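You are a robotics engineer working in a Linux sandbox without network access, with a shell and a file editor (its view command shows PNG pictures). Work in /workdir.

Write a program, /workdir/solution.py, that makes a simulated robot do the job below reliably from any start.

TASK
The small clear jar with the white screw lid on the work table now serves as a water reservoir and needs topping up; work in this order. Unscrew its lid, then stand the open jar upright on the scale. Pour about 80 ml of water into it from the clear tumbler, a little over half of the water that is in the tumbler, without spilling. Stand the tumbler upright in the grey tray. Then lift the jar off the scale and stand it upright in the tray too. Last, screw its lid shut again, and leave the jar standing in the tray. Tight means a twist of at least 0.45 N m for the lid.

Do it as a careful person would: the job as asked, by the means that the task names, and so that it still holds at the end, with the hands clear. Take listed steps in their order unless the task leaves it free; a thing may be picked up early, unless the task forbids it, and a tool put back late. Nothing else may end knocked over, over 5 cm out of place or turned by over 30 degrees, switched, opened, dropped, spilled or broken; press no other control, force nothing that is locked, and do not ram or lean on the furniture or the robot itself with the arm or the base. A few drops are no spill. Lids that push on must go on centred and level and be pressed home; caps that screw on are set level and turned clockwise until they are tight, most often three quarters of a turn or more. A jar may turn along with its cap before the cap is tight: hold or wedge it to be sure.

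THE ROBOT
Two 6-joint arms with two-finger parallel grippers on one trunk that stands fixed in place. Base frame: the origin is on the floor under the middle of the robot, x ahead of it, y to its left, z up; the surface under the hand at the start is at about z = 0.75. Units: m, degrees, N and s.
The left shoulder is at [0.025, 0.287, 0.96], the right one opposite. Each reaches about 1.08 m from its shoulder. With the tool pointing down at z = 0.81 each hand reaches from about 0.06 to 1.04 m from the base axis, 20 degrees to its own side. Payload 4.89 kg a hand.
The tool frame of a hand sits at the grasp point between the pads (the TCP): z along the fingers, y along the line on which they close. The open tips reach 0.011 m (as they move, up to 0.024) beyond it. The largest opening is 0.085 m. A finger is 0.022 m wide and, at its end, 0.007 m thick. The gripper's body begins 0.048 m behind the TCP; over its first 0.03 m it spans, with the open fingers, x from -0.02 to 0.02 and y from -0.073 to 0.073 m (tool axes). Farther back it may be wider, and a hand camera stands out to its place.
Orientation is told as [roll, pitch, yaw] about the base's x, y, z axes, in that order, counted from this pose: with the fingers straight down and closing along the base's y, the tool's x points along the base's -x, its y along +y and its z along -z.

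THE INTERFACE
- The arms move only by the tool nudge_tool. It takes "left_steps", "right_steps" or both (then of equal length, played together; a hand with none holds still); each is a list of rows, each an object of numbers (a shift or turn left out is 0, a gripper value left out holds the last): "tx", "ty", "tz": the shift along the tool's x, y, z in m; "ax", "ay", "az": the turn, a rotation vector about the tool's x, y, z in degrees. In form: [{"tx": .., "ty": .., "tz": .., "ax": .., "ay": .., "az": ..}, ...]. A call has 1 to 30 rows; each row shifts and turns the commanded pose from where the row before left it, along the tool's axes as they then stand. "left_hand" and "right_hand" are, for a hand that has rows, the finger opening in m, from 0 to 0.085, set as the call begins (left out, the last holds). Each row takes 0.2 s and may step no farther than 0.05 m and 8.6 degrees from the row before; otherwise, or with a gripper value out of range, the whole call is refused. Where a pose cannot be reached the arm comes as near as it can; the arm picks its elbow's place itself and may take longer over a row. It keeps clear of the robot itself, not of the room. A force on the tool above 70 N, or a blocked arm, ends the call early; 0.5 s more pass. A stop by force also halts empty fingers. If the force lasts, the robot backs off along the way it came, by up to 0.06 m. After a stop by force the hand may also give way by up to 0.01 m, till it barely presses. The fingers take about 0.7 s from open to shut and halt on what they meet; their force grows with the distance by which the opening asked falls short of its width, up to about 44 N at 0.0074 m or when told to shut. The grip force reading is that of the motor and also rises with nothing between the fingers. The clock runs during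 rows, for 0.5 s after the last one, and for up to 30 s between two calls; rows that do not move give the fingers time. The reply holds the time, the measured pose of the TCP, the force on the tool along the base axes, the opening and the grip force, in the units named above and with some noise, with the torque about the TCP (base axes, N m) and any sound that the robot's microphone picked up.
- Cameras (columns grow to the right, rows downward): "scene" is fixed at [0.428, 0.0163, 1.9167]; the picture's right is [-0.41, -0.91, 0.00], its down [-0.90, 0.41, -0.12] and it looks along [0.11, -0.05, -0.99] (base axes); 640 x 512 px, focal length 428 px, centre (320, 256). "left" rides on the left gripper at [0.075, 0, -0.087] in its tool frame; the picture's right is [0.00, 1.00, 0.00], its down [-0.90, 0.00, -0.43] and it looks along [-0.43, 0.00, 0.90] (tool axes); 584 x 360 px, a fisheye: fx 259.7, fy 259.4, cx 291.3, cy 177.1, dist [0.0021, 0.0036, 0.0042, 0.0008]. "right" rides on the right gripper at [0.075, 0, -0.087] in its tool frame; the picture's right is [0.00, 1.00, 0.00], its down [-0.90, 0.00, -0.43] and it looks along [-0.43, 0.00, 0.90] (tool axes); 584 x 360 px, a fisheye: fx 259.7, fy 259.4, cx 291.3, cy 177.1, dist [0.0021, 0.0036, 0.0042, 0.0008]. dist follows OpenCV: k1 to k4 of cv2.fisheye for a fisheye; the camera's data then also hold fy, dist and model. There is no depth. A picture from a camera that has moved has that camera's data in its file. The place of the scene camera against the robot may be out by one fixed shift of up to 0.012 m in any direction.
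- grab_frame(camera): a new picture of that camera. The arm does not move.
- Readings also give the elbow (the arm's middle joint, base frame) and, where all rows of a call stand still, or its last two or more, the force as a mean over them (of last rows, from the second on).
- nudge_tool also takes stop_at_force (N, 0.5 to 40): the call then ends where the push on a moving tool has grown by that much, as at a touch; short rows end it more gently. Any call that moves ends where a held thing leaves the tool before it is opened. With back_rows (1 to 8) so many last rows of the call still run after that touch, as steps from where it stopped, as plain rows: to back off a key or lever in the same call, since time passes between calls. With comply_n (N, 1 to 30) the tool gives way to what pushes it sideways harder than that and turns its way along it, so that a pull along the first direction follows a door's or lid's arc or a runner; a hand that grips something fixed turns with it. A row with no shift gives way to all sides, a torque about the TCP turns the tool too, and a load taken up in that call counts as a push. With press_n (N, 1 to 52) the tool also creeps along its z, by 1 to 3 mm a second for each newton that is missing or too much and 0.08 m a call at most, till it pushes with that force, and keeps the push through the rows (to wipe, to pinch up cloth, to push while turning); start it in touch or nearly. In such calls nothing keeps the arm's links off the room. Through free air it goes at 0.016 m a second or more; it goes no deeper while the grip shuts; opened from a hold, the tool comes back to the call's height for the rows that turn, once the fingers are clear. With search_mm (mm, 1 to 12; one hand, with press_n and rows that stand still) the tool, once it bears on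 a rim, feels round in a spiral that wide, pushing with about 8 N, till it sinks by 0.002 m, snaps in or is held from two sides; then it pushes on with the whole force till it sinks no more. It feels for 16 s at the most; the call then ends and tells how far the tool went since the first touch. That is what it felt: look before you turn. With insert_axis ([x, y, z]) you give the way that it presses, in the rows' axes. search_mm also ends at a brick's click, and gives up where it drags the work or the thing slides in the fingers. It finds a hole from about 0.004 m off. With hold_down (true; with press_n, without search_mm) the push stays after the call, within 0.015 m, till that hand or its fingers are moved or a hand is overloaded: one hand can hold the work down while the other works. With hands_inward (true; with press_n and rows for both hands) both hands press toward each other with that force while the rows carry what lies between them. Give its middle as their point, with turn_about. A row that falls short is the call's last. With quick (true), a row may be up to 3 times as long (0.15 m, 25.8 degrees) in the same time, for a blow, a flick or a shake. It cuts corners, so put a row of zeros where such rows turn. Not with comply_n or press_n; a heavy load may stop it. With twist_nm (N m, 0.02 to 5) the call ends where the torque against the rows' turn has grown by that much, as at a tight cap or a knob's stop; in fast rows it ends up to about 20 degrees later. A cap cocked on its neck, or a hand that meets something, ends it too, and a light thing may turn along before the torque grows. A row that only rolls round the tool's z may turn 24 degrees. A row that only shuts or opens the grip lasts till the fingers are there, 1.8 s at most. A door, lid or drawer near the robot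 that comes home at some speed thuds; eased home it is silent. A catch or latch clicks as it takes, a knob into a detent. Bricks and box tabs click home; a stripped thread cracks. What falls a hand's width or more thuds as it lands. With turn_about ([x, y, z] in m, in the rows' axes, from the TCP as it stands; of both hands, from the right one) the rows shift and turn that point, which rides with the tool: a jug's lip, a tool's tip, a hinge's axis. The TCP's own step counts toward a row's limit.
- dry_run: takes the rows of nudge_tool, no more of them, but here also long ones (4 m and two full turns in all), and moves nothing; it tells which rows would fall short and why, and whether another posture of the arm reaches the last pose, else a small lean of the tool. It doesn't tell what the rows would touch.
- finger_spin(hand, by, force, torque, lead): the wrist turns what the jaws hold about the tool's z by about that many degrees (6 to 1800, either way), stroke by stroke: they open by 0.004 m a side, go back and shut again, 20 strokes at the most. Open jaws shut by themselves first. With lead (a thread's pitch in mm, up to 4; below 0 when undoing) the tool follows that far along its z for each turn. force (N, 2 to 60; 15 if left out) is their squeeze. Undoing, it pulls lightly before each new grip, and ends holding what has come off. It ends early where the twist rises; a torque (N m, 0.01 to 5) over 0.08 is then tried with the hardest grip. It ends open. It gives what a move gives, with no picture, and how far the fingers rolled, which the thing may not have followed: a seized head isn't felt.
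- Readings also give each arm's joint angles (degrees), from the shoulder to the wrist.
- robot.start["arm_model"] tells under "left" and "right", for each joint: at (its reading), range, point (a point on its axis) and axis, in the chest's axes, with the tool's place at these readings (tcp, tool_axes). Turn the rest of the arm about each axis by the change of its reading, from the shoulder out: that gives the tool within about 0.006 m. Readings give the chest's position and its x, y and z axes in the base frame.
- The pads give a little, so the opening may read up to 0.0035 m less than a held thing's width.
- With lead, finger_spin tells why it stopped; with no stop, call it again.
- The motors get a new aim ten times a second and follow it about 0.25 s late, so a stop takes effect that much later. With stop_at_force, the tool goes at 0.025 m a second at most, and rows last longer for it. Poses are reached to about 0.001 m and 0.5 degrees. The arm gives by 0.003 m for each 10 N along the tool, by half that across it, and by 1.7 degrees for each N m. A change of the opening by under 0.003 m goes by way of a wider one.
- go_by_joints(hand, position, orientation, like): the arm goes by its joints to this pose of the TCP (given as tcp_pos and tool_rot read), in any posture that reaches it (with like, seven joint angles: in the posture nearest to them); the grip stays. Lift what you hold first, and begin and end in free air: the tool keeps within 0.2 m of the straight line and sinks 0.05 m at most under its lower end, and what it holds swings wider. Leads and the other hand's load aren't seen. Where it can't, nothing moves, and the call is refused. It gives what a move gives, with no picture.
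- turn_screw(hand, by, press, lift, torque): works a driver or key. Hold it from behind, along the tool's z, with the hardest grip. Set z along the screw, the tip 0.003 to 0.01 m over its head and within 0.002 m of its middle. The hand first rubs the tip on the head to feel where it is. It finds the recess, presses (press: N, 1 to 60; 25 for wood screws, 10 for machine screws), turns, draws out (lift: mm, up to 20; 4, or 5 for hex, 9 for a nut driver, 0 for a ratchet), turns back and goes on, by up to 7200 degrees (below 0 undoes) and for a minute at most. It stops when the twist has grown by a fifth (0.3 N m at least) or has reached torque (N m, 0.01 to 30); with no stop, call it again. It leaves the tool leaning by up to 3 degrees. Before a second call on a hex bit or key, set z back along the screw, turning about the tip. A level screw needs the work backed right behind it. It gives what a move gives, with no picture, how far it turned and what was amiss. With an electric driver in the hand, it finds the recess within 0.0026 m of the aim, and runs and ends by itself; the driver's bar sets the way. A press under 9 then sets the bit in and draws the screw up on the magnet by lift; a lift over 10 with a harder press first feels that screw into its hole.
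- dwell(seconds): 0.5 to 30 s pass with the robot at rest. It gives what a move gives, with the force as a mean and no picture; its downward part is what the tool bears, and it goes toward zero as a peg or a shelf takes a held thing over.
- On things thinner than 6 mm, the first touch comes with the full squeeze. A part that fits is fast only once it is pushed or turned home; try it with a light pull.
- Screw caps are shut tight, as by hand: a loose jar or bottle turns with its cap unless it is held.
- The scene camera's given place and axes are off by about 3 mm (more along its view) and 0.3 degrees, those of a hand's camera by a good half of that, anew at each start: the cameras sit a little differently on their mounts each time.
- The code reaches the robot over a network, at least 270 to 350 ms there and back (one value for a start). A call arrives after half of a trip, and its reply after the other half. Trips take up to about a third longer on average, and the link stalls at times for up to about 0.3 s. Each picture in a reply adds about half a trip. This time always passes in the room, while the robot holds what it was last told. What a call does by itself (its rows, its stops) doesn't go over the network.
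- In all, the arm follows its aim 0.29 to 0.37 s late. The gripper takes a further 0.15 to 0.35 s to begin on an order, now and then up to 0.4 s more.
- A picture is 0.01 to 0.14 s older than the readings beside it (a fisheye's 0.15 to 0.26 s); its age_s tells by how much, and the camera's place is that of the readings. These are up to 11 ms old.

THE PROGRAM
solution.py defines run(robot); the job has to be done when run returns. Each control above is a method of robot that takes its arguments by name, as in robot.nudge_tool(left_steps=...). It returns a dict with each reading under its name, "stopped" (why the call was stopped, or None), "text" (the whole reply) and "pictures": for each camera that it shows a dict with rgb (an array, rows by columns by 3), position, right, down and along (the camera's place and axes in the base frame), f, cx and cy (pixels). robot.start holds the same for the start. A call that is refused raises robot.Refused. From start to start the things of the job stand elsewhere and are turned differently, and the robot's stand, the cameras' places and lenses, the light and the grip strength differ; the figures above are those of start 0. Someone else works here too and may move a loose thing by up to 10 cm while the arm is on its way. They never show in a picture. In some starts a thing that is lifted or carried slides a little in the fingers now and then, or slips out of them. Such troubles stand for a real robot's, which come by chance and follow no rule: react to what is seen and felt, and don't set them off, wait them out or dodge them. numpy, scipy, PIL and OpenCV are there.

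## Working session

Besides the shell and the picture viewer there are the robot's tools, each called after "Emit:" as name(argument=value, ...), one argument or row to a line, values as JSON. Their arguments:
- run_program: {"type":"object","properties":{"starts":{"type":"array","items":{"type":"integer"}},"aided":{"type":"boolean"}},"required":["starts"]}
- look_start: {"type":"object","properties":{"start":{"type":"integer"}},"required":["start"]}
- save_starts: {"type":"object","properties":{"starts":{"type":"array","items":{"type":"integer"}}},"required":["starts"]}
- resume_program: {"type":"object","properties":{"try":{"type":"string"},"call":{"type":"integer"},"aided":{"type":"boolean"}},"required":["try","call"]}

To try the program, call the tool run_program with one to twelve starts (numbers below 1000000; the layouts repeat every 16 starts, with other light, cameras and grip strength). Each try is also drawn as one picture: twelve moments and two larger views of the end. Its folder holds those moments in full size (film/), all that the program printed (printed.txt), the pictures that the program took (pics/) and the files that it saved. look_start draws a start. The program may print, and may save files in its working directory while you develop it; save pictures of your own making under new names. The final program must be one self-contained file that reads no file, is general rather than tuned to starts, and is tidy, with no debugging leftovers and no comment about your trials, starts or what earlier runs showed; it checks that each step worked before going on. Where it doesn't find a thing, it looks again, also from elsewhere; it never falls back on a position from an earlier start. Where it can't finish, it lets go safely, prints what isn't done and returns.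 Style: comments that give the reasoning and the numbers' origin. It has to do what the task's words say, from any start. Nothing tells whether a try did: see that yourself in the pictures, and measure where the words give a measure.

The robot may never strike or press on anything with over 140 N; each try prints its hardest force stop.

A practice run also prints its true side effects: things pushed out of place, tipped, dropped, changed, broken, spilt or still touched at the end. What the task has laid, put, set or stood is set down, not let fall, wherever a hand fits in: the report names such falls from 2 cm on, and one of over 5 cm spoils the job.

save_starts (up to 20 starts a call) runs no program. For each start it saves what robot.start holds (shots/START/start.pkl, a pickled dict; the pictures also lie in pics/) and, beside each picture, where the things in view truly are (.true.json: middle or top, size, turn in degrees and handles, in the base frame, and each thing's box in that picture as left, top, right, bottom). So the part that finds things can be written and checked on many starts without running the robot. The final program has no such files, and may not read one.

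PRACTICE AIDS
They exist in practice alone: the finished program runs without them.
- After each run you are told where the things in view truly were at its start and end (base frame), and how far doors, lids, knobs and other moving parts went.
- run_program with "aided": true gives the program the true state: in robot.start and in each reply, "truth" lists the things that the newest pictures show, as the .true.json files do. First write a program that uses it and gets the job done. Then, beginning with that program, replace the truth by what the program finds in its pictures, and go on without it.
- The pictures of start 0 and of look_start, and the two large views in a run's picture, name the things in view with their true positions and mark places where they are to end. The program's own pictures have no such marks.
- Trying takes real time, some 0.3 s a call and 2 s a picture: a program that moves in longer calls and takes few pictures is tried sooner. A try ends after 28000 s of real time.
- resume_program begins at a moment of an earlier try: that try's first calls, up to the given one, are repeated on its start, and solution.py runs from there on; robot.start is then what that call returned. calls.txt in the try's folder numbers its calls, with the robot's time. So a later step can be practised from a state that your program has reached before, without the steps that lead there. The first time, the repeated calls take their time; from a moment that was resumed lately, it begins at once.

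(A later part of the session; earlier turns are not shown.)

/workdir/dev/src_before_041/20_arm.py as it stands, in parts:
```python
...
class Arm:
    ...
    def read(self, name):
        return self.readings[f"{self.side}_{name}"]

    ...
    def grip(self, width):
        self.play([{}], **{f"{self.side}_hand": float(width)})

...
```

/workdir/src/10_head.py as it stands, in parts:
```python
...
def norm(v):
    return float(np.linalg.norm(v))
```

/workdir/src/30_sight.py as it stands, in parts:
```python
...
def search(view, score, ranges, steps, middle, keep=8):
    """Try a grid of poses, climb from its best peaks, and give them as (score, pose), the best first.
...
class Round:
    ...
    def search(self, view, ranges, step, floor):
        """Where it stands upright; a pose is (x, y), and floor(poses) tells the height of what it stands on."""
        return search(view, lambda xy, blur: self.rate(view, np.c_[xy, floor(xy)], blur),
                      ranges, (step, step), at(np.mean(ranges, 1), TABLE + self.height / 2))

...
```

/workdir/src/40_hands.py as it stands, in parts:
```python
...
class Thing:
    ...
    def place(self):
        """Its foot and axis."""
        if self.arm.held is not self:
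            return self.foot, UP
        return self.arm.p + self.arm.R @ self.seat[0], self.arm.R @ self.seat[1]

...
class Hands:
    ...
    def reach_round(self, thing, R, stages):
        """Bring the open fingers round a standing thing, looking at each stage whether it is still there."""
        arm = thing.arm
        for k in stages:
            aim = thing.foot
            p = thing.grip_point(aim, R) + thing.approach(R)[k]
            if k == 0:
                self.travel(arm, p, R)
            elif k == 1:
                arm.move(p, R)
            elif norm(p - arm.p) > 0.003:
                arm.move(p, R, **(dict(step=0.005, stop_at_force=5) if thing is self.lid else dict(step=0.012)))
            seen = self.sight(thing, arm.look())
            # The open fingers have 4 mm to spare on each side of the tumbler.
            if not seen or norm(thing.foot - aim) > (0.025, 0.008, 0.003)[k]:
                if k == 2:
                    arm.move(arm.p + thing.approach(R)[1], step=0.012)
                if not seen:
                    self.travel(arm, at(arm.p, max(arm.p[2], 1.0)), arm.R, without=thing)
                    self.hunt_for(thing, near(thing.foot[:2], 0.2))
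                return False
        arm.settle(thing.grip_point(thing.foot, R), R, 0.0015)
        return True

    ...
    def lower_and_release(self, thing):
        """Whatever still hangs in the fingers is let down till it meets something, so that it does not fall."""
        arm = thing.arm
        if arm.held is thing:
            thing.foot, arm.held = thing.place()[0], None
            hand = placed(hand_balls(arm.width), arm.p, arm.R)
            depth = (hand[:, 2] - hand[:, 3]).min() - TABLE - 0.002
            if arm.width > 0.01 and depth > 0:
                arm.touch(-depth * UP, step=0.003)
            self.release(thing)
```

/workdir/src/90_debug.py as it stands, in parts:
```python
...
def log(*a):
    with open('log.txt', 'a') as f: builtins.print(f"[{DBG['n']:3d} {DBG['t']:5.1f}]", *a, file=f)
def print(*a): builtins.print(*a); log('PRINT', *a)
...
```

Emit:
run_program(
  starts=[83012,83013,83014,83015,83016,83017,83018,83019,83020,83021,83022,83023],
)

```text
start 83012: the program ran to its end; ended at 378 s after 136 calls; force stops 0; side effects: none; picture: runs/043_start83012/film.png
truly, at the start (base frame, m): silica gel jar middle [0.54, -0.245, 0.809], turned -50.0 degrees; kitchen scale pan top [0.728, 0.01, 0.768], turned -90.0 degrees; tumbler middle [0.453, -0.025, 0.796], turned 68.0 degrees; print tray top [0.957, 0.087, 0.753], turned -84.0 degrees; lid middle [0.54, -0.245, 0.864], turned -50.0 degrees; printed gear middle [0.64, -0.232, 0.759], turned -56.0 degrees; hex key middle [0.7, 0.21, 0.752], turned -10.0 degrees; printed gear middle [0.688, -0.225, 0.759], turned -73.0 degrees; printed gear middle [0.66, -0.18, 0.759], turned -90.0 degrees
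truly, at the end (base frame, m): silica gel jar middle [0.933, 0.045, 0.813], turned 25.0 degrees; kitchen scale pan top [0.728, 0.01, 0.768], turned -90.0 degrees; tumbler middle [0.932, 0.158, 0.8], turned 83.0 degrees; print tray top [0.957, 0.087, 0.753], turned -84.0 degrees; pliers middle [0.688, -0.458, 0.758], turned -20.0 degrees; sanding block middle [0.66, -0.57, 0.765], turned 5.0 degrees; printed gear middle [0.64, -0.232, 0.759], turned -56.0 degrees; printed gear middle [0.688, -0.225, 0.759], turned -73.0 degrees; sponge middle [0.835, -0.585, 0.766]; marker pen middle [0.645, -0.71, 0.759], turned -78.0 degrees; printed gear middle [0.66, -0.18, 0.759], turned -90.0 degrees; scrap cup middle [0.79, -0.72, 0.783], turned -90.0 degrees; support scrap middle [0.782, -0.734, 0.76], turned -50.0 degrees; printed block middle [0.835, -0.19, 0.761], turned -86.0 degrees
truly, parts that move: kitchen scale tare button slides from 0 (shut) to 2 (open) mm: -0 at the start, -0 to -0 on the way, -0 at the end
Poured 80 ml of 80.
Done.

start 83013: the program ran to its end; ended at 403 s after 143 calls; force stops 0; side effects: none; picture: runs/043_start83013/film.png
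truly, at the start (base frame, m): silica gel jar middle [0.397, -0.016, 0.809], turned 168.0 degrees; kitchen scale pan top [0.728, 0.06, 0.768], turned -90.0 degrees; tumbler middle [0.533, 0.029, 0.796], turned 180.0 degrees; print tray top [0.935, 0.18, 0.753], turned -90.0 degrees; lid middle [0.397, -0.016, 0.864], turned 168.0 degrees; hex key middle [0.7, 0.26, 0.752], turned -10.0 degrees; printed gear middle [0.64, -0.182, 0.759], turned -56.0 degrees; printed gear middle [0.66, -0.13, 0.759], turned -90.0 degrees; kitchen scale tare button middle [0.624, 0.005, 0.769], slid to -0.0 (shut 0.0, open 0.002); printed gear middle [0.688, -0.175, 0.759], turned -73.0 degrees
truly, at the end (base frame, m): silica gel jar middle [0.908, 0.148, 0.813], turned 175.0 degrees; kitchen scale pan top [0.728, 0.06, 0.768], turned -90.0 degrees; tumbler middle [0.917, 0.253, 0.8], turned -165.0 degrees; sanding block middle [0.66, -0.52, 0.765], turned 5.0 degrees; pliers middle [0.688, -0.407, 0.758], turned -20.0 degrees; marker pen middle [0.645, -0.66, 0.759], turned -78.0 degrees; sponge middle [0.835, -0.535, 0.766]; scrap cup middle [0.79, -0.67, 0.783], turned -90.0 degrees; printed gear middle [0.64, -0.182, 0.759], turned -56.0 degrees; printed gear middle [0.688, -0.175, 0.759], turned -73.0 degrees; printed gear middle [0.66, -0.13, 0.759], turned -90.0 degrees; rubber stamp middle [0.65, -0.8, 0.789], turned -90.0 degrees
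truly, parts that move: kitchen scale tare button slides from 0 (shut) to 2 (open) mm: -0 at the start, -0 to -0 on the way, -0 at the end
Poured 78 ml of 80.
Done.

start 83014: the program ran to its end; ended at 425 s after 146 calls; force stops 0; side effects: none; picture: runs/043_start83014/film.png
truly, at the start (base frame, m): silica gel jar middle [0.644, -0.302, 0.809], turned 169.0 degrees; kitchen scale pan top [0.728, 0.06, 0.768], turned -90.0 degrees; tumbler middle [0.443, 0.022, 0.796], turned -69.0 degrees; print tray top [0.935, 0.18, 0.753], turned -90.0 degrees; lid middle [0.644, -0.302, 0.864], turned 169.0 degrees; kitchen scale tare button middle [0.624, 0.005, 0.769], slid to -0.0 (shut 0.0, open 0.002); kitchen scale middle [0.71, 0.06, 0.759], turned -90.0 degrees; hex key middle [0.7, 0.26, 0.752], turned -10.0 degrees
truly, at the end (base frame, m): silica gel jar middle [0.911, 0.145, 0.813], turned -116.0 degrees; kitchen scale pan top [0.728, 0.06, 0.768], turned -90.0 degrees; tumbler middle [0.918, 0.253, 0.8], turned -55.0 degrees; sanding block middle [0.66, -0.52, 0.765], turned 5.0 degrees; pliers middle [0.688, -0.408, 0.758], turned -20.0 degrees; marker pen middle [0.645, -0.66, 0.759], turned -78.0 degrees; sponge middle [0.835, -0.535, 0.766]; scrap cup middle [0.79, -0.67, 0.783], turned -90.0 degrees; printed gear middle [0.64, -0.182, 0.759], turned -56.0 degrees; support scrap middle [0.782, -0.684, 0.76], turned -50.0 degrees; support scrap middle [0.807, -0.67, 0.76], turned -10.0 degrees; printed gear middle [0.688, -0.175, 0.759], turned -73.0 degrees; printed gear middle [0.66, -0.13, 0.759], turned -90.0 degrees
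truly, parts that move: kitchen scale tare button slides from 0 (shut) to 2 (open) mm: -0 at the start, -0 to -0 on the way, -0 at the end
Poured 78 ml of 80.
Done.

start 83015: the program ran to its end; ended at 417 s after 151 calls; force stops 0; side effects: none; picture: runs/043_start83015/film.png
truly, at the start (base frame, m): silica gel jar middle [0.535, -0.259, 0.809], turned -16.0 degrees; kitchen scale pan top [0.728, 0.11, 0.768], turned -90.0 degrees; tumbler middle [0.361, 0.129, 0.796], turned 139.0 degrees; print tray top [0.935, 0.23, 0.753], turned -90.0 degrees; lid middle [0.535, -0.259, 0.864], turned -16.0 degrees; kitchen scale tare button middle [0.624, 0.055, 0.769], slid to -0.0 (shut 0.0, open 0.002); kitchen scale middle [0.71, 0.11, 0.759], turned -90.0 degrees; hex key middle [0.7, 0.31, 0.752], turned -10.0 degrees; pliers middle [0.688, -0.358, 0.758], turned -20.0 degrees; printed gear middle [0.64, -0.132, 0.759], turned -56.0 degrees
truly, at the end (base frame, m): silica gel jar middle [0.906, 0.194, 0.813], turned 44.0 degrees; kitchen scale pan top [0.728, 0.11, 0.768], turned -90.0 degrees; tumbler middle [0.916, 0.302, 0.8], turned 124.0 degrees; sanding block middle [0.66, -0.47, 0.765], turned 5.0 degrees; pliers middle [0.688, -0.358, 0.758], turned -20.0 degrees; marker pen middle [0.645, -0.61, 0.759], turned -78.0 degrees; sponge middle [0.835, -0.485, 0.766]; scrap cup middle [0.79, -0.62, 0.783], turned -90.0 degrees; support scrap middle [0.782, -0.634, 0.76], turned -50.0 degrees; support scrap middle [0.807, -0.62, 0.76], turned -10.0 degrees; rubber stamp middle [0.65, -0.75, 0.789], turned -90.0 degrees; printed gear middle [0.64, -0.132, 0.759], turned -56.0 degrees; printed gear middle [0.688, -0.125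, 0.759], turned -73.0 degrees; hex key middle [0.7, 0.31, 0.752], turned -10.0 degrees
truly, parts that move: kitchen scale tare button slides from 0 (shut) to 2 (open) mm: -0 at the start, -0 to -0 on the way, -0 at the end
Poured 80 ml of 80.
Done.

start 83016: the program ran to its end; ended at 464 s after 173 calls; force stops 0; side effects: none; picture: runs/043_start83016/film.png
truly, at the start (base frame, m): silica gel jar middle [0.488, -0.085, 0.809], turned 107.0 degrees; kitchen scale pan top [0.728, 0.11, 0.768], turned -90.0 degrees; tumbler middle [0.522, 0.282, 0.796], turned -100.0 degrees; print tray top [0.953, 0.183, 0.753], turned 79.0 degrees; lid middle [0.488, -0.085, 0.864], turned 107.0 degrees; printed gear middle [0.64, -0.132, 0.759], turned -56.0 degrees; printed gear middle [0.66, -0.08, 0.759], turned -90.0 degrees; printed gear middle [0.688, -0.125, 0.759], turned -73.0 degrees; kitchen scale tare button middle [0.624, 0.055, 0.769], slid to -0.0 (shut 0.0, open 0.002)
truly, at the end (base frame, m): silica gel jar middle [0.918, 0.155, 0.813], turned 106.0 degrees; kitchen scale pan top [0.728, 0.11, 0.768], turned -90.0 degrees; tumbler middle [0.948, 0.258, 0.8], turned -130.0 degrees; print tray top [0.953, 0.183, 0.753], turned 79.0 degrees; sanding block middle [0.66, -0.47, 0.765], turned 5.0 degrees; pliers middle [0.688, -0.357, 0.758], turned -20.0 degrees; marker pen middle [0.645, -0.61, 0.759], turned -78.0 degrees; sponge middle [0.835, -0.485, 0.766]; scrap cup middle [0.79, -0.62, 0.783], turned -90.0 degrees; support scrap middle [0.782, -0.634, 0.76], turned -50.0 degrees; rubber stamp middle [0.65, -0.75, 0.789], turned -90.0 degrees; printed gear middle [0.64, -0.132, 0.759], turned -56.0 degrees;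 printed gear middle [0.688, -0.125, 0.759], turned -73.0 degrees; hex key middle [0.7, 0.31, 0.752], turned -10.0 degrees
truly, parts that move: kitchen scale tare button slides from 0 (shut) to 2 (open) mm: -0 at the start, -0 to -0 on the way, -0 at the end
Poured 78 ml of 80.
The lid has slipped or shifted; taking it again.
Done.

start 83017: the program ran to its end; ended at 466 s after 175 calls; force stops 0; side effects: none; picture: runs/043_start83017/film.png
truly, at the start (base frame, m): silica gel jar middle [0.462, 0.042, 0.809], turned -120.0 degrees; kitchen scale pan top [0.678, 0.06, 0.768], turned -90.0 degrees; tumbler middle [0.357, 0.163, 0.796], turned 156.0 degrees; print tray top [0.904, 0.127, 0.753], turned -89.0 degrees; lid middle [0.462, 0.042, 0.864], turned -120.0 degrees; printed gear middle [0.59, -0.182, 0.759], turned -56.0 degrees; printed gear middle [0.61, -0.13, 0.759], turned -90.0 degrees; printed gear middle [0.638, -0.175, 0.759], turned -73.0 degrees; kitchen scale tare button middle [0.574, 0.005, 0.769], slid to -0.0 (shut 0.0, open 0.002); pliers middle [0.638, -0.408, 0.758], turned -20.0 degrees; printed block middle [0.785, -0.14, 0.761], turned -86.0 degrees
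truly, at the end (base frame, m): silica gel jar middle [0.881, 0.091, 0.813], turned -151.0 degrees; kitchen scale pan top [0.678, 0.06, 0.768], turned -90.0 degrees; tumbler middle [0.884, 0.198, 0.8], turned 148.0 degrees; sanding block middle [0.61, -0.52, 0.765], turned 5.0 degrees; pliers middle [0.638, -0.408, 0.758], turned -20.0 degrees; sponge middle [0.785, -0.535, 0.766]; marker pen middle [0.595, -0.66, 0.759], turned -78.0 degrees; scrap cup middle [0.74, -0.67, 0.783], turned -90.0 degrees; printed gear middle [0.59, -0.182, 0.759], turned -56.0 degrees; printed gear middle [0.638, -0.175, 0.759], turned -73.0 degrees; printed gear middle [0.61, -0.13, 0.759], turned -90.0 degrees
truly, parts that move: kitchen scale tare button slides from 0 (shut) to 2 (open) mm: -0 at the start, -0 to -0 on the way, -0 at the end
Poured 83 ml of 80.
The jar has slipped or shifted; taking it again.
Done.

start 83018: the program ran to its end; ended at 390 s after 141 calls; force stops 0; side effects: none; picture: runs/043_start83018/film.png
truly, at the start (base frame, m): silica gel jar middle [0.593, -0.053, 0.809], turned 173.0 degrees; kitchen scale pan top [0.778, 0.01, 0.768], turned -90.0 degrees; tumbler middle [0.411, 0.053, 0.796], turned -67.0 degrees; print tray top [0.985, 0.13, 0.753], turned -90.0 degrees; lid middle [0.593, -0.053, 0.864], turned 173.0 degrees; printed gear middle [0.69, -0.232, 0.759], turned -56.0 degrees; printed gear middle [0.71, -0.18, 0.759], turned -90.0 degrees
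truly, at the end (base frame, m): silica gel jar middle [0.957, 0.097, 0.813], turned -152.0 degrees; kitchen scale pan top [0.778, 0.01, 0.768], turned -90.0 degrees; tumbler middle [0.967, 0.201, 0.8], turned -61.0 degrees; print tray top [0.985, 0.13, 0.753], turned -90.0 degrees; pliers middle [0.738, -0.458, 0.758], turned -20.0 degrees; sanding block middle [0.71, -0.57, 0.765], turned 5.0 degrees; printed gear middle [0.69, -0.232, 0.759], turned -56.0 degrees; printed gear middle [0.738, -0.225, 0.759], turned -73.0 degrees; marker pen middle [0.695, -0.71, 0.759], turned -78.0 degrees; printed gear middle [0.71, -0.18, 0.759], turned -90.0 degrees; sponge middle [0.885, -0.585, 0.766]; scrap cup middle [0.84, -0.72, 0.783], turned -90.0 degrees
truly, parts that move: kitchen scale tare button slides from 0 (shut) to 2 (open) mm: -0 at the start, -0 to -0 on the way, -0 at the end
Poured 80 ml of 80.
Done.

start 83019: the program ran to its end; ended at 419 s after 154 calls; force stops 0; side effects: none; picture: runs/043_start83019/film.png
truly, at the start (base frame, m): silica gel jar middle [0.414, -0.327, 0.809], turned -17.0 degrees; kitchen scale pan top [0.728, 0.06, 0.768], turned -90.0 degrees; tumbler middle [0.59, 0.264, 0.796], turned -173.0 degrees; print tray top [0.94, 0.192, 0.753], turned -91.0 degrees; lid middle [0.414, -0.327, 0.864], turned -18.0 degrees; kitchen scale tare button middle [0.624, 0.005, 0.769], slid to -0.0 (shut 0.0, open 0.002); hex key middle [0.7, 0.26, 0.752], turned -10.0 degrees; kitchen scale middle [0.71, 0.06, 0.759], turned -90.0 degrees
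truly, at the end (base frame, m): silica gel jar middle [0.909, 0.155, 0.813], turned 88.0 degrees; kitchen scale pan top [0.728, 0.06, 0.768], turned -90.0 degrees; tumbler middle [0.921, 0.263, 0.8], turned -133.0 degrees; print tray top [0.94, 0.192, 0.753], turned -91.0 degrees; sanding block middle [0.66, -0.52, 0.765], turned 5.0 degrees; pliers middle [0.688, -0.407, 0.758], turned -20.0 degrees; marker pen middle [0.645, -0.66, 0.759], turned -78.0 degrees; sponge middle [0.835, -0.535, 0.766]; scrap cup middle [0.79, -0.67, 0.783], turned -90.0 degrees; printed gear middle [0.64, -0.182, 0.759], turned -56.0 degrees; printed gear middle [0.688, -0.175, 0.759], turned -73.0 degrees; printed gear middle [0.66, -0.13, 0.759], turned -90.0 degrees; rubber stamp middle [0.65, -0.8, 0.789], turned -90.0 degrees
truly, parts that move: kitchen scale tare button slides from 0 (shut) to 2 (open) mm: -0 at the start, -0 to -0 on the way, -0 at the end
Poured 79 ml of 80.
Done.

start 83020: the program ran to its end; ended at 437 s after 155 calls; force stops 0; side effects: none; picture: runs/043_start83020/film.png
truly, at the start (base frame, m): silica gel jar middle [0.397, -0.326, 0.809], turned 172.0 degrees; kitchen scale pan top [0.728, 0.06, 0.768], turned -90.0 degrees; tumbler middle [0.368, 0.049, 0.796], turned -131.0 degrees; print tray top [0.935, 0.18, 0.753], turned -90.0 degrees; lid middle [0.397, -0.326, 0.864], turned 172.0 degrees; kitchen scale tare button middle [0.624, 0.005, 0.769], slid to -0.0 (shut 0.0, open 0.002); printed gear middle [0.64, -0.182, 0.759], turned -56.0 degrees; kitchen scale middle [0.71, 0.06, 0.759], turned -90.0 degrees; hex key middle [0.7, 0.26, 0.752], turned -10.0 degrees; printed gear middle [0.688, -0.175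, 0.759], turned -73.0 degrees; pliers middle [0.688, -0.408, 0.758], turned -20.0 degrees; printed gear middle [0.66, -0.13, 0.759], turned -90.0 degrees
truly, at the end (base frame, m): silica gel jar middle [0.904, 0.145, 0.813], turned -95.0 degrees; kitchen scale pan top [0.728, 0.06, 0.768], turned -90.0 degrees; tumbler middle [0.919, 0.253, 0.8], turned -106.0 degrees; sanding block middle [0.66, -0.52, 0.765], turned 5.0 degrees; pliers middle [0.688, -0.408, 0.758], turned -20.0 degrees; marker pen middle [0.645, -0.66, 0.759], turned -78.0 degrees; sponge middle [0.835, -0.535, 0.766]; scrap cup middle [0.79, -0.67, 0.783], turned -90.0 degrees; printed gear middle [0.64, -0.182, 0.759], turned -56.0 degrees; printed gear middle [0.688, -0.175, 0.759], turned -73.0 degrees; support scrap middle [0.807, -0.67, 0.76], turned -10.0 degrees; printed gear middle [0.66, -0.13, 0.759], turned -90.0 degrees; rubber stamp middle [0.65, -0.8, 0.789], turned -90.0 degrees
truly, parts that move: kitchen scale tare button slides from 0 (shut) to 2 (open) mm: -0 at the start, -0 to -0 on the way, -0 at the end
Poured 83 ml of 80.
Done.

start 83021: the program ran to its end; ended at 432 s after 167 calls; force stops 0; side effects: none; picture: runs/043_start83021/film.png
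truly, at the start (base frame, m): silica gel jar middle [0.501, -0.207, 0.809], turned -143.0 degrees; kitchen scale pan top [0.778, 0.01, 0.768], turned -90.0 degrees; tumbler middle [0.557, 0.004, 0.796], turned -173.0 degrees; print tray top [1.002, 0.027, 0.753], turned 86.0 degrees; lid middle [0.501, -0.207, 0.864], turned -143.0 degrees; kitchen scale tare button middle [0.674, -0.045, 0.769], slid to -0.0 (shut 0.0, open 0.002); kitchen scale middle [0.76, 0.01, 0.759], turned -90.0 degrees; hex key middle [0.75, 0.21, 0.752], turned -10.0 degrees
truly, at the end (base frame, m): silica gel jar middle [0.971, -0.007, 0.813], turned -66.0 degrees; kitchen scale pan top [0.778, 0.01, 0.768], turned -90.0 degrees; tumbler middle [0.989, 0.1, 0.8], turned -163.0 degrees; print tray top [1.002, 0.027, 0.753], turned 87.0 degrees; pliers middle [0.738, -0.457, 0.758], turned -20.0 degrees; sanding block middle [0.71, -0.57, 0.765], turned 5.0 degrees; printed gear middle [0.69, -0.232, 0.759], turned -56.0 degrees; printed gear middle [0.738, -0.225, 0.759], turned -73.0 degrees; marker pen middle [0.695, -0.71, 0.759], turned -78.0 degrees; printed gear middle [0.71, -0.18, 0.759], turned -90.0 degrees; sponge middle [0.885, -0.585, 0.766]; scrap cup middle [0.84, -0.72, 0.783], turned -90.0 degrees
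truly, parts that move: kitchen scale tare button slides from 0 (shut) to 2 (open) mm: -0 at the start, -0 to -0 on the way, -0 at the end
Poured 79 ml of 80.
Done.

start 83022: the program ran to its end; ended at 381 s after 135 calls; force stops 0; side effects: none; picture: runs/043_start83022/film.png
truly, at the start (base frame, m): silica gel jar middle [0.652, -0.212, 0.809], turned 180.0 degrees; kitchen scale pan top [0.728, 0.11, 0.768], turned -90.0 degrees; tumbler middle [0.501, 0.276, 0.796], turned -155.0 degrees; print tray top [0.935, 0.23, 0.753], turned -90.0 degrees; lid middle [0.652, -0.212, 0.864], turned 180.0 degrees; hex key middle [0.7, 0.31, 0.752], turned -10.0 degrees; kitchen scale middle [0.71, 0.11, 0.759], turned -90.0 degrees; kitchen scale tare button middle [0.624, 0.055, 0.769], slid to -0.0 (shut 0.0, open 0.002)
truly, at the end (base frame, m): silica gel jar middle [0.905, 0.196, 0.813], turned -134.0 degrees; kitchen scale pan top [0.728, 0.11, 0.768], turned -90.0 degrees; tumbler middle [0.918, 0.302, 0.8], turned -170.0 degrees; sanding block middle [0.66, -0.47, 0.765], turned 5.0 degrees; pliers middle [0.688, -0.358, 0.758], turned -20.0 degrees; marker pen middle [0.645, -0.61, 0.759], turned -78.0 degrees; sponge middle [0.835, -0.485, 0.766]; scrap cup middle [0.79, -0.62, 0.783], turned -90.0 degrees; rubber stamp middle [0.65, -0.75, 0.789], turned -90.0 degrees; printed gear middle [0.64, -0.132, 0.759], turned -56.0 degrees; printed gear middle [0.688, -0.125, 0.759], turned -73.0 degrees; hex key middle [0.7, 0.31, 0.752], turned -10.0 degrees
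truly, parts that move: kitchen scale tare button slides from 0 (shut) to 2 (open) mm: -0 at the start, -0 to -0 on the way, -0 at the end
Poured 79 ml of 80.
Done.

start 83023: the program ran to its end; ended at 410 s after 141 calls; force stops 0; side effects: none; picture: runs/043_start83023/film.png
truly, at the start (base frame, m): silica gel jar middle [0.439, -0.265, 0.809], turned -140.0 degrees; kitchen scale pan top [0.778, 0.06, 0.768], turned -90.0 degrees; tumbler middle [0.488, 0.086, 0.796], turned -111.0 degrees; print tray top [0.985, 0.18, 0.753], turned -90.0 degrees; lid middle [0.439, -0.265, 0.864], turned -140.0 degrees
truly, at the end (base frame, m): silica gel jar middle [0.956, 0.144, 0.813], turned -82.0 degrees; kitchen scale pan top [0.778, 0.06, 0.768], turned -90.0 degrees; tumbler middle [0.965, 0.254, 0.8], turned -111.0 degrees; print tray top [0.985, 0.18, 0.753], turned -90.0 degrees; sanding block middle [0.71, -0.52, 0.765], turned 5.0 degrees; pliers middle [0.738, -0.408, 0.758], turned -20.0 degrees; marker pen middle [0.695, -0.66, 0.759], turned -78.0 degrees; sponge middle [0.885, -0.535, 0.766]; printed gear middle [0.69, -0.182, 0.759], turned -56.0 degrees; scrap cup middle [0.84, -0.67, 0.783], turned -90.0 degrees; printed gear middle [0.738, -0.175, 0.759], turned -73.0 degrees; support scrap middle [0.857, -0.67, 0.76], turned -10.0 degrees; printed gear middle [0.71, -0.13, 0.759], turned -90.0 degrees; rubber stamp middle [0.7, -0.8, 0.789], turned -90.0 degrees
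truly, parts that move: kitchen scale tare button slides from 0 (shut) to 2 (open) mm: -0 at the start, -0 to -0 on the way, -0 at the end
Poured 80 ml of 80.
Done.
```

```bash
cd /workdir; for f in runs/043_*/log.txt; do echo "== $(basename $(dirname $f)) weigh: $(grep -o 'weigh [0-9None]*' $f | cut -d' ' -f2 | tr '\n' ' ') twist: $(grep -B1 'tighten True' $f | grep -o 'Tz [-0-9.]*') lid: $(grep lid_on_jar $f | tail -1 | cut -c24-90) search: $(grep -c search_mm $f) stops05: $(grep -c "'stop_at_force': 0.5.*STOP" $f) maxF: $(grep -o ' F \[[^]]*\]' $f | python -c "
import sys,numpy as np
print(round(max(np.linalg.norm(eval(l[3:])) for l in sys.stdin),1))")"; done; sed -n '/===== shut_jar/,$p' runs/043_start83016/log.txt | grep -v PIC | cut -c1-165 | head -60
```

```text
== 043_start83012 weigh: 184 264  twist: Tz 0.76 lid: ([0.932, 0.0435, 0.8609], 'jar', [0.9324, 0.0447, 0.7548]) cpu 0.7 search: 0 stops05: 0 maxF: 4.4
== 043_start83013 weigh: 184 262  twist: Tz 0.65 lid: ([0.9069, 0.1468, 0.8604], 'jar', [0.9079, 0.1475, 0.754]) cpu 0.7 search: 0 stops05: 2 maxF: 4.8
== 043_start83014 weigh: 184 262  twist: Tz 0.7 lid: ([0.9102, 0.1442, 0.8606], 'jar', [0.912, 0.1452, 0.7528]) cpu 0.6 search: 1 stops05: 0 maxF: 5.7
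== 043_start83015 weigh: 184 264  twist: Tz 0.68 lid: ([0.904, 0.1927, 0.8611], 'jar', [0.9056, 0.1939, 0.7539]) cpu 0.6 search: 0 stops05: 0 maxF: 5.0
== 043_start83016 weigh: 184 262  twist: Tz 0.78 lid: ([0.9173, 0.1543, 0.8605], 'jar', [0.9187, 0.1552, 0.7537]) cpu 0.6 search: 0 stops05: 0 maxF: 4.7
== 043_start83017 weigh: 184 267  twist: Tz 0.7 lid: ([0.8804, 0.0897, 0.8607], 'jar', [0.8814, 0.0912, 0.7534]) cpu 0.6 search: 0 stops05: 2 maxF: 4.9
== 043_start83018 weigh: 184 264  twist: Tz 0.73 lid: ([0.9565, 0.0959, 0.861], 'jar', [0.9572, 0.0974, 0.7536]) cpu 0.6 search: 0 stops05: 0 maxF: 8.1
== 043_start83019 weigh: 184 263  twist: Tz 0.68 lid: ([0.9083, 0.1537, 0.8614], 'jar', [0.9093, 0.1548, 0.7547]) cpu 0.6 search: 0 stops05: 0 maxF: 6.1
== 043_start83020 weigh: 184 267  twist: Tz 0.69 lid: ([0.9038, 0.1435, 0.8609], 'jar', [0.9051, 0.1452, 0.7543]) cpu 0.7 search: 0 stops05: 0 maxF: 5.0
== 043_start83021 weigh: 184 263  twist: Tz 0.65 lid: ([0.9705, -0.0079, 0.8607], 'jar', [0.9706, -0.0074, 0.7543]) cpu 0 search: 0 stops05: 1 maxF: 6.6
== 043_start83022 weigh: 184 263  twist: Tz 0.78 lid: ([0.9049, 0.1952, 0.8603], 'jar', [0.906, 0.1963, 0.7534]) cpu 0.5 search: 0 stops05: 0 maxF: 5.3
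== 043_start83023 weigh: 184 264  twist: Tz 0.69 lid: ([0.9554, 0.1433, 0.8609], 'jar', [0.9559, 0.144, 0.7542]) cpu 0.6 search: 0 stops05: 0 maxF: 4.6
[ 96 282.7] ===== shut_jar
[ 97 282.7] lid_on_jar (None, 'jar', [0.9182, 0.155, 0.754]) cpu 0.6
[ 97 282.7] planned_strokes (0, -115, 60) cpu 0.5
[ 97 282.7] choose_grip ('lid', 0, -20) cpu 0.5
[ 98 292.3]   L 13  p [0.4386, 0.1598, 0.8711] w 0.085 F [0.4, 0.2, -0.2] Tz -0.01  
[ 99 292.3] sight ('lid', True, [0.4383, 0.1588, 0.75], [(0.41, [0.4383, 0.1588]), (0.41, [0.4383, 0.1588])]) cpu 0.5
[100 295.3]   L 4  p [0.4373, 0.1583, 0.8022] w 0.085 F [-0.4, 0.0, 0.2] Tz -0.01  
[101 295.3] sight ('lid', True, [0.4387, 0.1595, 0.75], [(0.39, [0.4387, 0.1595]), (0.39, [0.4387, 0.1595])]) cpu 0.5
[102 299.4]   L 9 {'stop_at_force': 5} p [0.4389, 0.1596, 0.7715] w 0.085 F [-0.1, -0.3, -0.2] Tz -0.01  
[103 299.4] sight ('lid', True, [0.4393, 0.1594, 0.75], [(0.34, [0.4393, 0.1594]), (0.33, [0.4395, 0.1599])]) cpu 0.6
[104 303.2]   L 1 {'left_hand': 0.0} p [0.4389, 0.1595, 0.7717] w 0.0613 F [0.9, 0.1, -0.7] Tz 0.03  
[105 303.2] sight ('jar', True, [0.9181, 0.1552, 0.754], [(0.37, [0.9181, 0.1552]), (0.37, [0.9181, 0.1552])]) cpu 0.6
[106 307.0]   R 1 {'right_hand': 0.0} p [0.9119, 0.1517, 0.8313] w 0.0697 F [0.1, 0.4, 0.5] Tz -0.02  
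[107 310.9]   L 27  p [0.5968, 0.2611, 0.8086] w 0.0168 F [0.4, 0.1, -0.8] Tz 0.0 STOP stopped in row 14 (left hand): the held thing left the tool; the comma 
[107 310.9] PRINT The lid has slipped or shifted; taking it again.
[108 314.5]   L 13 {'stop_at_force': 3.0} p [0.5961, 0.2611, 0.7784] w 0.0005 F [-0.1, 0.3, 1.2] Tz 0.02  
[109 316.5]   L 1 {'left_hand': 0.085} p [0.5962, 0.2611, 0.7785] w 0.0854 F [-0.5, 0.0, -0.2] Tz -0.01  
[110 319.1]   L 8  p [0.5958, 0.261, 0.8579] w 0.0854 F [-0.4, 0.8, 0.0] Tz -0.02  
[111 319.1] lid_on_jar (None, 'jar', [0.9175, 0.1559, 0.754]) cpu 0.5
[112 321.9]   R 1 {'right_hand': 0.085} p [0.9117, 0.1517, 0.8313] w 0.0849 F [0.1, 0.0, -0.5] Tz -0.04  
[113 324.4]   R 7  p [0.8517, 0.1161, 0.8466] w 0.0849 F [-0.2, -0.1, -0.3] Tz -0.01  
[114 330.1]   R 23  p [0.6188, -0.4491, 1.0513] w 0.0849 F [-0.2, -0.2, -0.3] Tz 0.0  
[117 330.1] hunt ('lid', [0.5085, 0.2173], '') cpu 2.8
[117 330.1] choose_grip ('lid', 0, -10) cpu 0.5
[118 337.2]   L 5  p [0.5083, 0.2167, 0.8719] w 0.0854 F [-0.4, 0.2, 0.8] Tz -0.01  
[119 337.2] sight ('lid', True, [0.509, 0.2183, 0.75], [(0.47, [0.509, 0.2183]), (0.47, [0.5091, 0.2183])]) cpu 0.5
[120 340.2]   L 4  p [0.5096, 0.2183, 0.8011] w 0.0854 F [0.5, -0.6, -0.1] Tz 0.0  
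[121 340.2] sight ('lid', True, [0.5093, 0.2175, 0.75], [(0.38, [0.5093, 0.2175]), (0.37, [0.5093, 0.2174])]) cpu 0.5
[122 344.0]   L 8 {'stop_at_force': 5} p [0.5094, 0.2171, 0.7714] w 0.0854 F [0.1, -0.4, 0.2] Tz -0.01  
[123 344.0] sight ('lid', True, [0.5088, 0.2169, 0.75], [(0.29, [0.5088, 0.2169]), (0.29, [0.5087, 0.2169])]) cpu 0.5
[124 347.8]   L 1 {'left_hand': 0.0} p [0.5094, 0.2172, 0.7716] w 0.0602 F [-0.1, -0.3, 0.6] Tz -0.02  
[125 347.8] check_scene ([[0.955, 0.1832, -10.875], [0.7108, 0.1118, -0.15]], [(0.36, [0.9109, 0.158]), (0.36, [0.9108, 0.1581]), (0.35, [0.9396, 0.2589]), (0.35, [0
[126 352.4]   L 6  p [0.481, 0.2002, 0.8096] w 0.0602 F [1.2, -0.4, -0.4] Tz 0.01  
[127 355.6]   L 11 {'stop_at_force': 5} p [0.4814, 0.2003, 0.7759] w 0.0602 F [0.5, -0.1, 0.2] Tz -0.01  
[128 358.0]   L 22 {'stop_at_force': 3.0} p [0.481, 0.2006, 0.7717] w 0.0602 F [-0.7, 0.2, 0.6] Tz 0.01 STOP stopped in row 8 (left hand): the force on the tool chan
[129 359.8]   L 1 {'left_hand': 0.085} p [0.4809, 0.2005, 0.7717] w 0.0852 F [-0.1, -0.2, 0.3] Tz -0.01  
[130 362.4]   L 8  p [0.4809, 0.2005, 0.8511] w 0.0852 F [-0.7, 0.2, -0.4] Tz 0.0  
[131 362.4] sight ('lid', True, [0.4808, 0.2008, 0.75], [(0.44, [0.4808, 0.2008]), (0.44, [0.4808, 0.2008])]) cpu 0.5
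[131 362.4] choose_grip ('jar', 1, -147) cpu 0.4
[132 369.6]   R 22  p [0.853, 0.115, 0.9323] w 0.0849 F [0.2, -0.4, 0.1] Tz 0.03  
[133 369.6] sight ('jar', True, [0.9184, 0.155, 0.754], [(0.46, [0.9184, 0.155]), (0.46, [0.9184, 0.155])]) cpu 0.5
[134 372.9]   R 5  p [0.8543, 0.113, 0.8467] w 0.0849 F [0.3, -0.4, 0.2] Tz 0.01  
[135 372.9] sight ('jar', True, [0.9182, 0.155, 0.754], [(0.44, [0.9182, 0.155]), (0.44, [0.9182, 0.155])]) cpu 0.5
[136 376.7]   R 8  p [0.9132, 0.1521, 0.8316] w 0.0849 F [0.1, -0.4, -0.2] Tz 0.02  
[137 376.7] sight ('jar', True, [0.9183, 0.1551, 0.754], [(0.37, [0.9183, 0.1551]), (0.38, [0.9183, 0.1551])]) cpu 0.6
[138 380.5]   R 1 {'right_hand': 0.0} p [0.9132, 0.152, 0.8317] w 0.07 F [0.4, 0.3, 0.2] Tz 0.0  
[138 380.5] planned_strokes (0, -115, 60) cpu 0.4
[138 380.5] choose_grip ('lid', 0, -10) cpu 0.4
[139 382.9]   L 3  p [0.481, 0.2011, 0.8724] w 0.0852 F [-0.2, 0.4, -0.4] Tz -0.03  
[140 382.9] sight ('lid', True, [0.4797, 0.2003, 0.75], [(0.46, [0.4797, 0.2003]), (0.46, [0.4797, 0.2005])]) cpu 0.5
[141 386.0]   L 4  p [0.4793, 0.1993, 0.8008] w 0.0852 F [-0.8, -0.6, -0.2] Tz 0.0  
[142 386.0] sight ('lid', True, [0.4797, 0.1998, 0.75], [(0.43, [0.4797, 0.1998]), (0.43, [0.4797, 0.1999])]) cpu 0.5
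[143 389.7]   L 8 {'stop_at_force': 5} p [0.4808, 0.2009, 0.7719] w 0.0852 F [-0.5, -0.7, 0.2] Tz 0.03  
[144 389.7] sight ('lid', True, [0.479, 0.2012, 0.75], [(0.29, [0.479, 0.2012]), (0.29, [0.479, 0.2012])]) cpu 0.5
[145 392.2]   L 2  p [0.4788, 0.2016, 0.7718] w 0.0852 F [0.2, -0.6, -0.4] Tz 0.01  
[146 394.6]   L 1 {'left_hand': 0.0} p [0.4788, 0.2015, 0.7718] w 0.0604 F [-0.7, 0.5, -0.1] Tz 0.0  
[147 401.1]   L 25  p [0.9185, 0.1544, 0.9147] w 0.0604 F [-0.7, -0.3, -0.4] Tz -0.03  
[148 401.1] search_held (0.46, 'foot', [0.9193, 0.156, 0.8918], 'shift', [0.0007, 0.0012, -0.0011]) cpu 0.1
[149 401.1] search_held (0.37, 'foot', [0.9184, 0.1555, 0.7537], 'shift', [0.0003, 0.0002, -0.0003]) cpu 0.1
[150 404.4]   L 4  p [0.9181, 0.1544, 0.899] w 0.0604 F [0.3, -1.1, -0.6] Tz -0.01  
```

```bash
cd /workdir; sed -n '/===== jar_to_tray/,/===== shut_jar/p' runs/043_start83017/log.txt | grep -v PIC | cut -c1-165 | head -70; cat > dev/ends.py <<'E'
import sys,glob,cv2,numpy as np
ims=[]
for f in sorted(glob.glob('/workdir/runs/%s_*/film.png'%sys.argv[1])):
    d=f[:-8]; p=sorted(glob.glob(d+'pics/*_right.png'))[-1]; s=sorted(glob.glob(d+'film/*.png'))[-1]
    a=cv2.imread(p)[0:300,140:440]; b=cv2.imread(s); b=cv2.resize(b[40:320,130:410],(300,300),interpolation=cv2.INTER_CUBIC)
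    im=np.hstack([a,b]); cv2.putText(im,d.split('start')[-1][:-1],(5,20),0,0.6,(0,255,255),2); ims.append(im)
ims+=[0*ims[0]]*(-len(ims)%3)
cv2.imwrite('/workdir/dev/a.png',np.vstack([np.hstack(ims[i:i+3]) for i in range(0,len(ims),3)]))
E
python dev/ends.py 043
```

```text
[102 282.7] ===== jar_to_tray
[103 286.5]   L 3  p [0.6194, 0.45, 1.0497] w 0.0852 F [0.4, 0.2, 0.6] Tz 0.01  
[104 290.1]   L 0  p [0.5206, 0.4705, 1.1199] w 0.0852 F [0.8, -0.8, -0.2] Tz 0.01  
[104 290.1] choose_grip ('jar', 1, -153) cpu 0.4
[105 293.5]   R 10  p [0.6129, 0.0265, 0.9465] w 0.085 F [-0.9, -0.1, 0.3] Tz 0.01  
[106 293.5] sight ('jar', True, [0.6798, 0.0622, 0.768], [(0.43, [0.6798, 0.0622]), (0.43, [0.6798, 0.0622])]) cpu 0.6
[107 296.9]   R 5  p [0.6119, 0.0291, 0.8611] w 0.085 F [-0.1, -0.9, -0.3] Tz 0.01  
[108 296.9] sight ('jar', True, [0.6804, 0.063, 0.768], [(0.42, [0.6804, 0.063]), (0.42, [0.6804, 0.0629])]) cpu 0.6
[109 300.8]   R 8  p [0.6746, 0.0612, 0.8454] w 0.085 F [0.8, -0.4, -1.1] Tz -0.02  
[110 300.8] sight ('jar', True, [0.6797, 0.0624, 0.768], [(0.36, [0.6797, 0.0624]), (0.36, [0.6797, 0.0623])]) cpu 0.6
[111 303.4]   R 2  p [0.6747, 0.06, 0.8456] w 0.085 F [0.5, 0.4, 0.6] Tz -0.01  
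[112 305.9]   R 1 {'right_hand': 0.0} p [0.6748, 0.0595, 0.8457] w 0.0694 F [0.3, 0.3, 0.6] Tz 0.0  
[113 305.9] check_scene ([[0.9093, 0.1267, 3.2625], [0.6594, 0.0613, 0.3]], [(0.35, [0.8842, 0.2015]), (0.35, [0.8842, 0.2016]), (0.47, [0.5008, 0.2056]), (0.47, [0.
[114 318.2]   R 4  p [0.6746, 0.0584, 0.8665] w 0.0681 F [-0.4, 0.3, 0.7] Tz 0.03  
[115 320.0] dwell {'left_contact_force': [-0.1, 0.1, 0.9], 'left_mean force': [0.11, 0.06, 0.04], 'right_contact_force': [-0.5, -0.6, -0.8], 'right_mean force': [-0.
[116 320.0] search_held (0.38, 'foot', [0.6827, 0.0626, 0.7681], 'shift', [0.0027, 0.0014, -0.0206]) cpu 0.1
[116 320.0] PRINT The jar has slipped or shifted; taking it again.
[117 322.4]   R 22 {'stop_at_force': 3.0} p [0.6752, 0.0586, 0.8665] w 0.0681 F [0.6, 0.3, -0.2] Tz 0.01 STOP stopped in row 3 (right hand): the force on the tool ch
[118 324.4]   R 1 {'right_hand': 0.085} p [0.6752, 0.0586, 0.8665] w 0.0851 F [0.3, 0.7, 0.1] Tz 0.01  
[119 326.8]   R 7  p [0.613, 0.0271, 0.8817] w 0.0851 F [0.0, -0.5, 0.9] Tz -0.02  
[119 326.8] choose_grip ('jar', 1, -153) cpu 0.4
[120 329.0]   R 4  p [0.6134, 0.0268, 0.9442] w 0.0851 F [0.1, 0.1, 0.5] Tz 0.01  
[121 329.0] sight ('jar', True, [0.6826, 0.0622, 0.768], [(0.44, [0.6826, 0.0622]), (0.44, [0.6826, 0.0623])]) cpu 0.6
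[122 332.2]   R 5  p [0.6161, 0.0281, 0.8623] w 0.0851 F [0.5, 0.3, 0.0] Tz 0.03  
[123 332.2] sight ('jar', True, [0.6832, 0.0624, 0.768], [(0.43, [0.6832, 0.0624]), (0.43, [0.6832, 0.0623])]) cpu 0.7
[124 336.3]   R 8  p [0.6769, 0.0612, 0.8453] w 0.0851 F [0.7, 0.0, 0.0] Tz -0.03  
[125 336.3] sight ('jar', True, [0.6826, 0.0624, 0.768], [(0.35, [0.6826, 0.0624]), (0.35, [0.6826, 0.0624])]) cpu 0.6
[126 339.1]   R 2  p [0.678, 0.0599, 0.8464] w 0.0851 F [0.2, -0.2, 0.0] Tz 0.03  
[127 341.4]   R 1 {'right_hand': 0.0} p [0.678, 0.06, 0.8464] w 0.0694 F [0.4, 0.0, 0.5] Tz -0.03  
[128 341.4] check_scene ([[0.9093, 0.1267, 3.2625], [0.6594, 0.0613, 0.3]], [(0.34, [0.8841, 0.202]), (0.34, [0.884, 0.2019]), (0.46, [0.5013, 0.2059]), (0.46, [0.50
[129 354.4]   R 4  p [0.6767, 0.0594, 0.8663] w 0.0694 F [0.0, -1.1, -1.5] Tz -0.01  
[130 356.2] dwell {'left_contact_force': [0.7, -0.5, 1.1], 'left_mean force': [0.33, -0.04, -0.02], 'right_contact_force': [-0.5, -0.3, -2.5], 'right_mean force': [-
[131 365.3]   R 13 {'stop_at_force': 0.5} p [0.8748, 0.0867, 0.8663] w 0.0694 F [0.7, 0.1, -3.1] Tz 0.01  
[132 367.2] dwell {'left_contact_force': [0.6, 0.3, 0.2], 'left_mean force': [-0.05, 0.06, -0.15], 'right_contact_force': [0.1, 0.6, -2.1], 'right_mean force': [0.16
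[133 368.6]   R 2  p [0.8768, 0.0869, 0.8668] w 0.0694 F [-0.6, 0.1, -2.6] Tz 0.03  
[134 371.5]   R 10 {'stop_at_force': 5} p [0.8773, 0.0859, 0.8369] w 0.0694 F [1.0, -0.2, -2.6] Tz 0.0  
[135 373.9]   R 22 {'stop_at_force': 3.0} p [0.8769, 0.0857, 0.8326] w 0.0694 F [0.2, 0.0, 0.7] Tz -0.02 STOP stopped in row 7 (right hand): the force on the tool ch
[136 375.5]   R 1 {'right_hand': 0.085} p [0.8769, 0.0857, 0.8327] w 0.0852 F [-0.7, 0.3, -0.2] Tz 0.0  
[137 375.5] sight ('jar', True, [0.8814, 0.09, 0.754], [(0.36, [0.8814, 0.09]), (0.36, [0.8814, 0.09])]) cpu 0.6
[138 375.5] check_scene ([[0.9093, 0.1267, 3.2625], [0.6594, 0.0613, 0.3]], [(0.33, [0.8841, 0.202]), (0.33, [0.884, 0.2019]), (0.46, [0.5014, 0.2059]), (0.46, [0.50
[138 375.5] ===== shut_jar
```

View /workdir/dev/a.png

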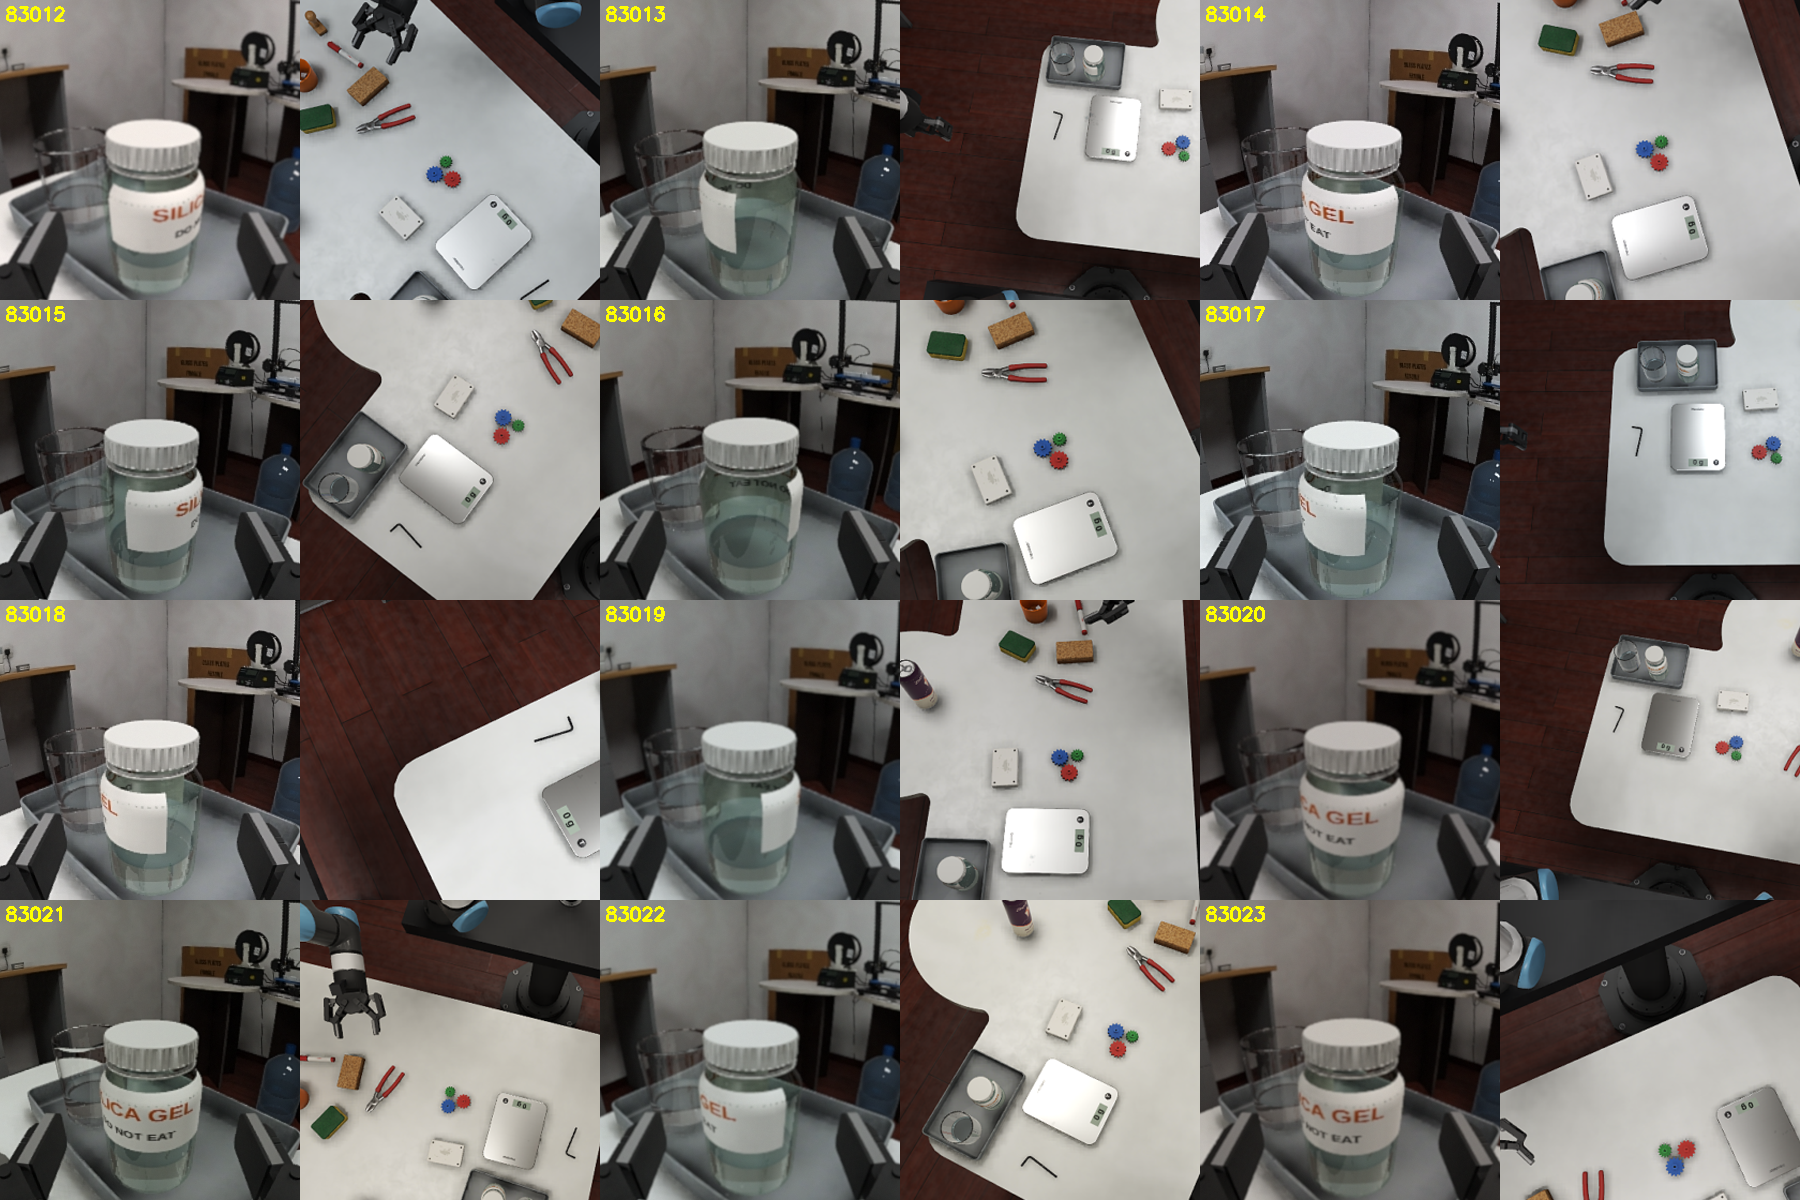

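```bash
cd /workdir; python - <<'E'
f='src/40_hands.py'; s=open(f).read()
a='''            thing.foot, arm.held = thing.place()[0], None
            hand ='''
b='''            thing.foot, arm.held = thing.place()[0], None
            arm.grip(0.0)
            hand ='''
assert s.count(a)==1; open(f,'w').write(s.replace(a,b))
import re,glob,numpy as np
for f in sorted(glob.glob('runs/0[234]*/log.txt')):
    if f[5:8] not in ('025','029','037','041','043'): continue
    bel={}; out=[]
    for l in open(f):
        m=re.search(r"hunt \('(jar|tumbler)', (\[.*?\])",l)
        if m: bel[m[1]]=np.array(eval(m[2]))
        m=re.search(r"sight \('(jar|tumbler)', (True|False), (\[.*?\])",l)
        if m and m[1] in bel:
            d=np.linalg.norm(np.array(eval(m[3]))[:2]-bel.pop(m[1])[:2])
            if d>0.012 or m[2]=='False': out.append((m[1],m[2],round(d,3)))
        elif m and m[2]=='False': out.append((l[:12],m[1],'not seen'))
    if out: print(f,out)
E
```

```text
(no output)
```

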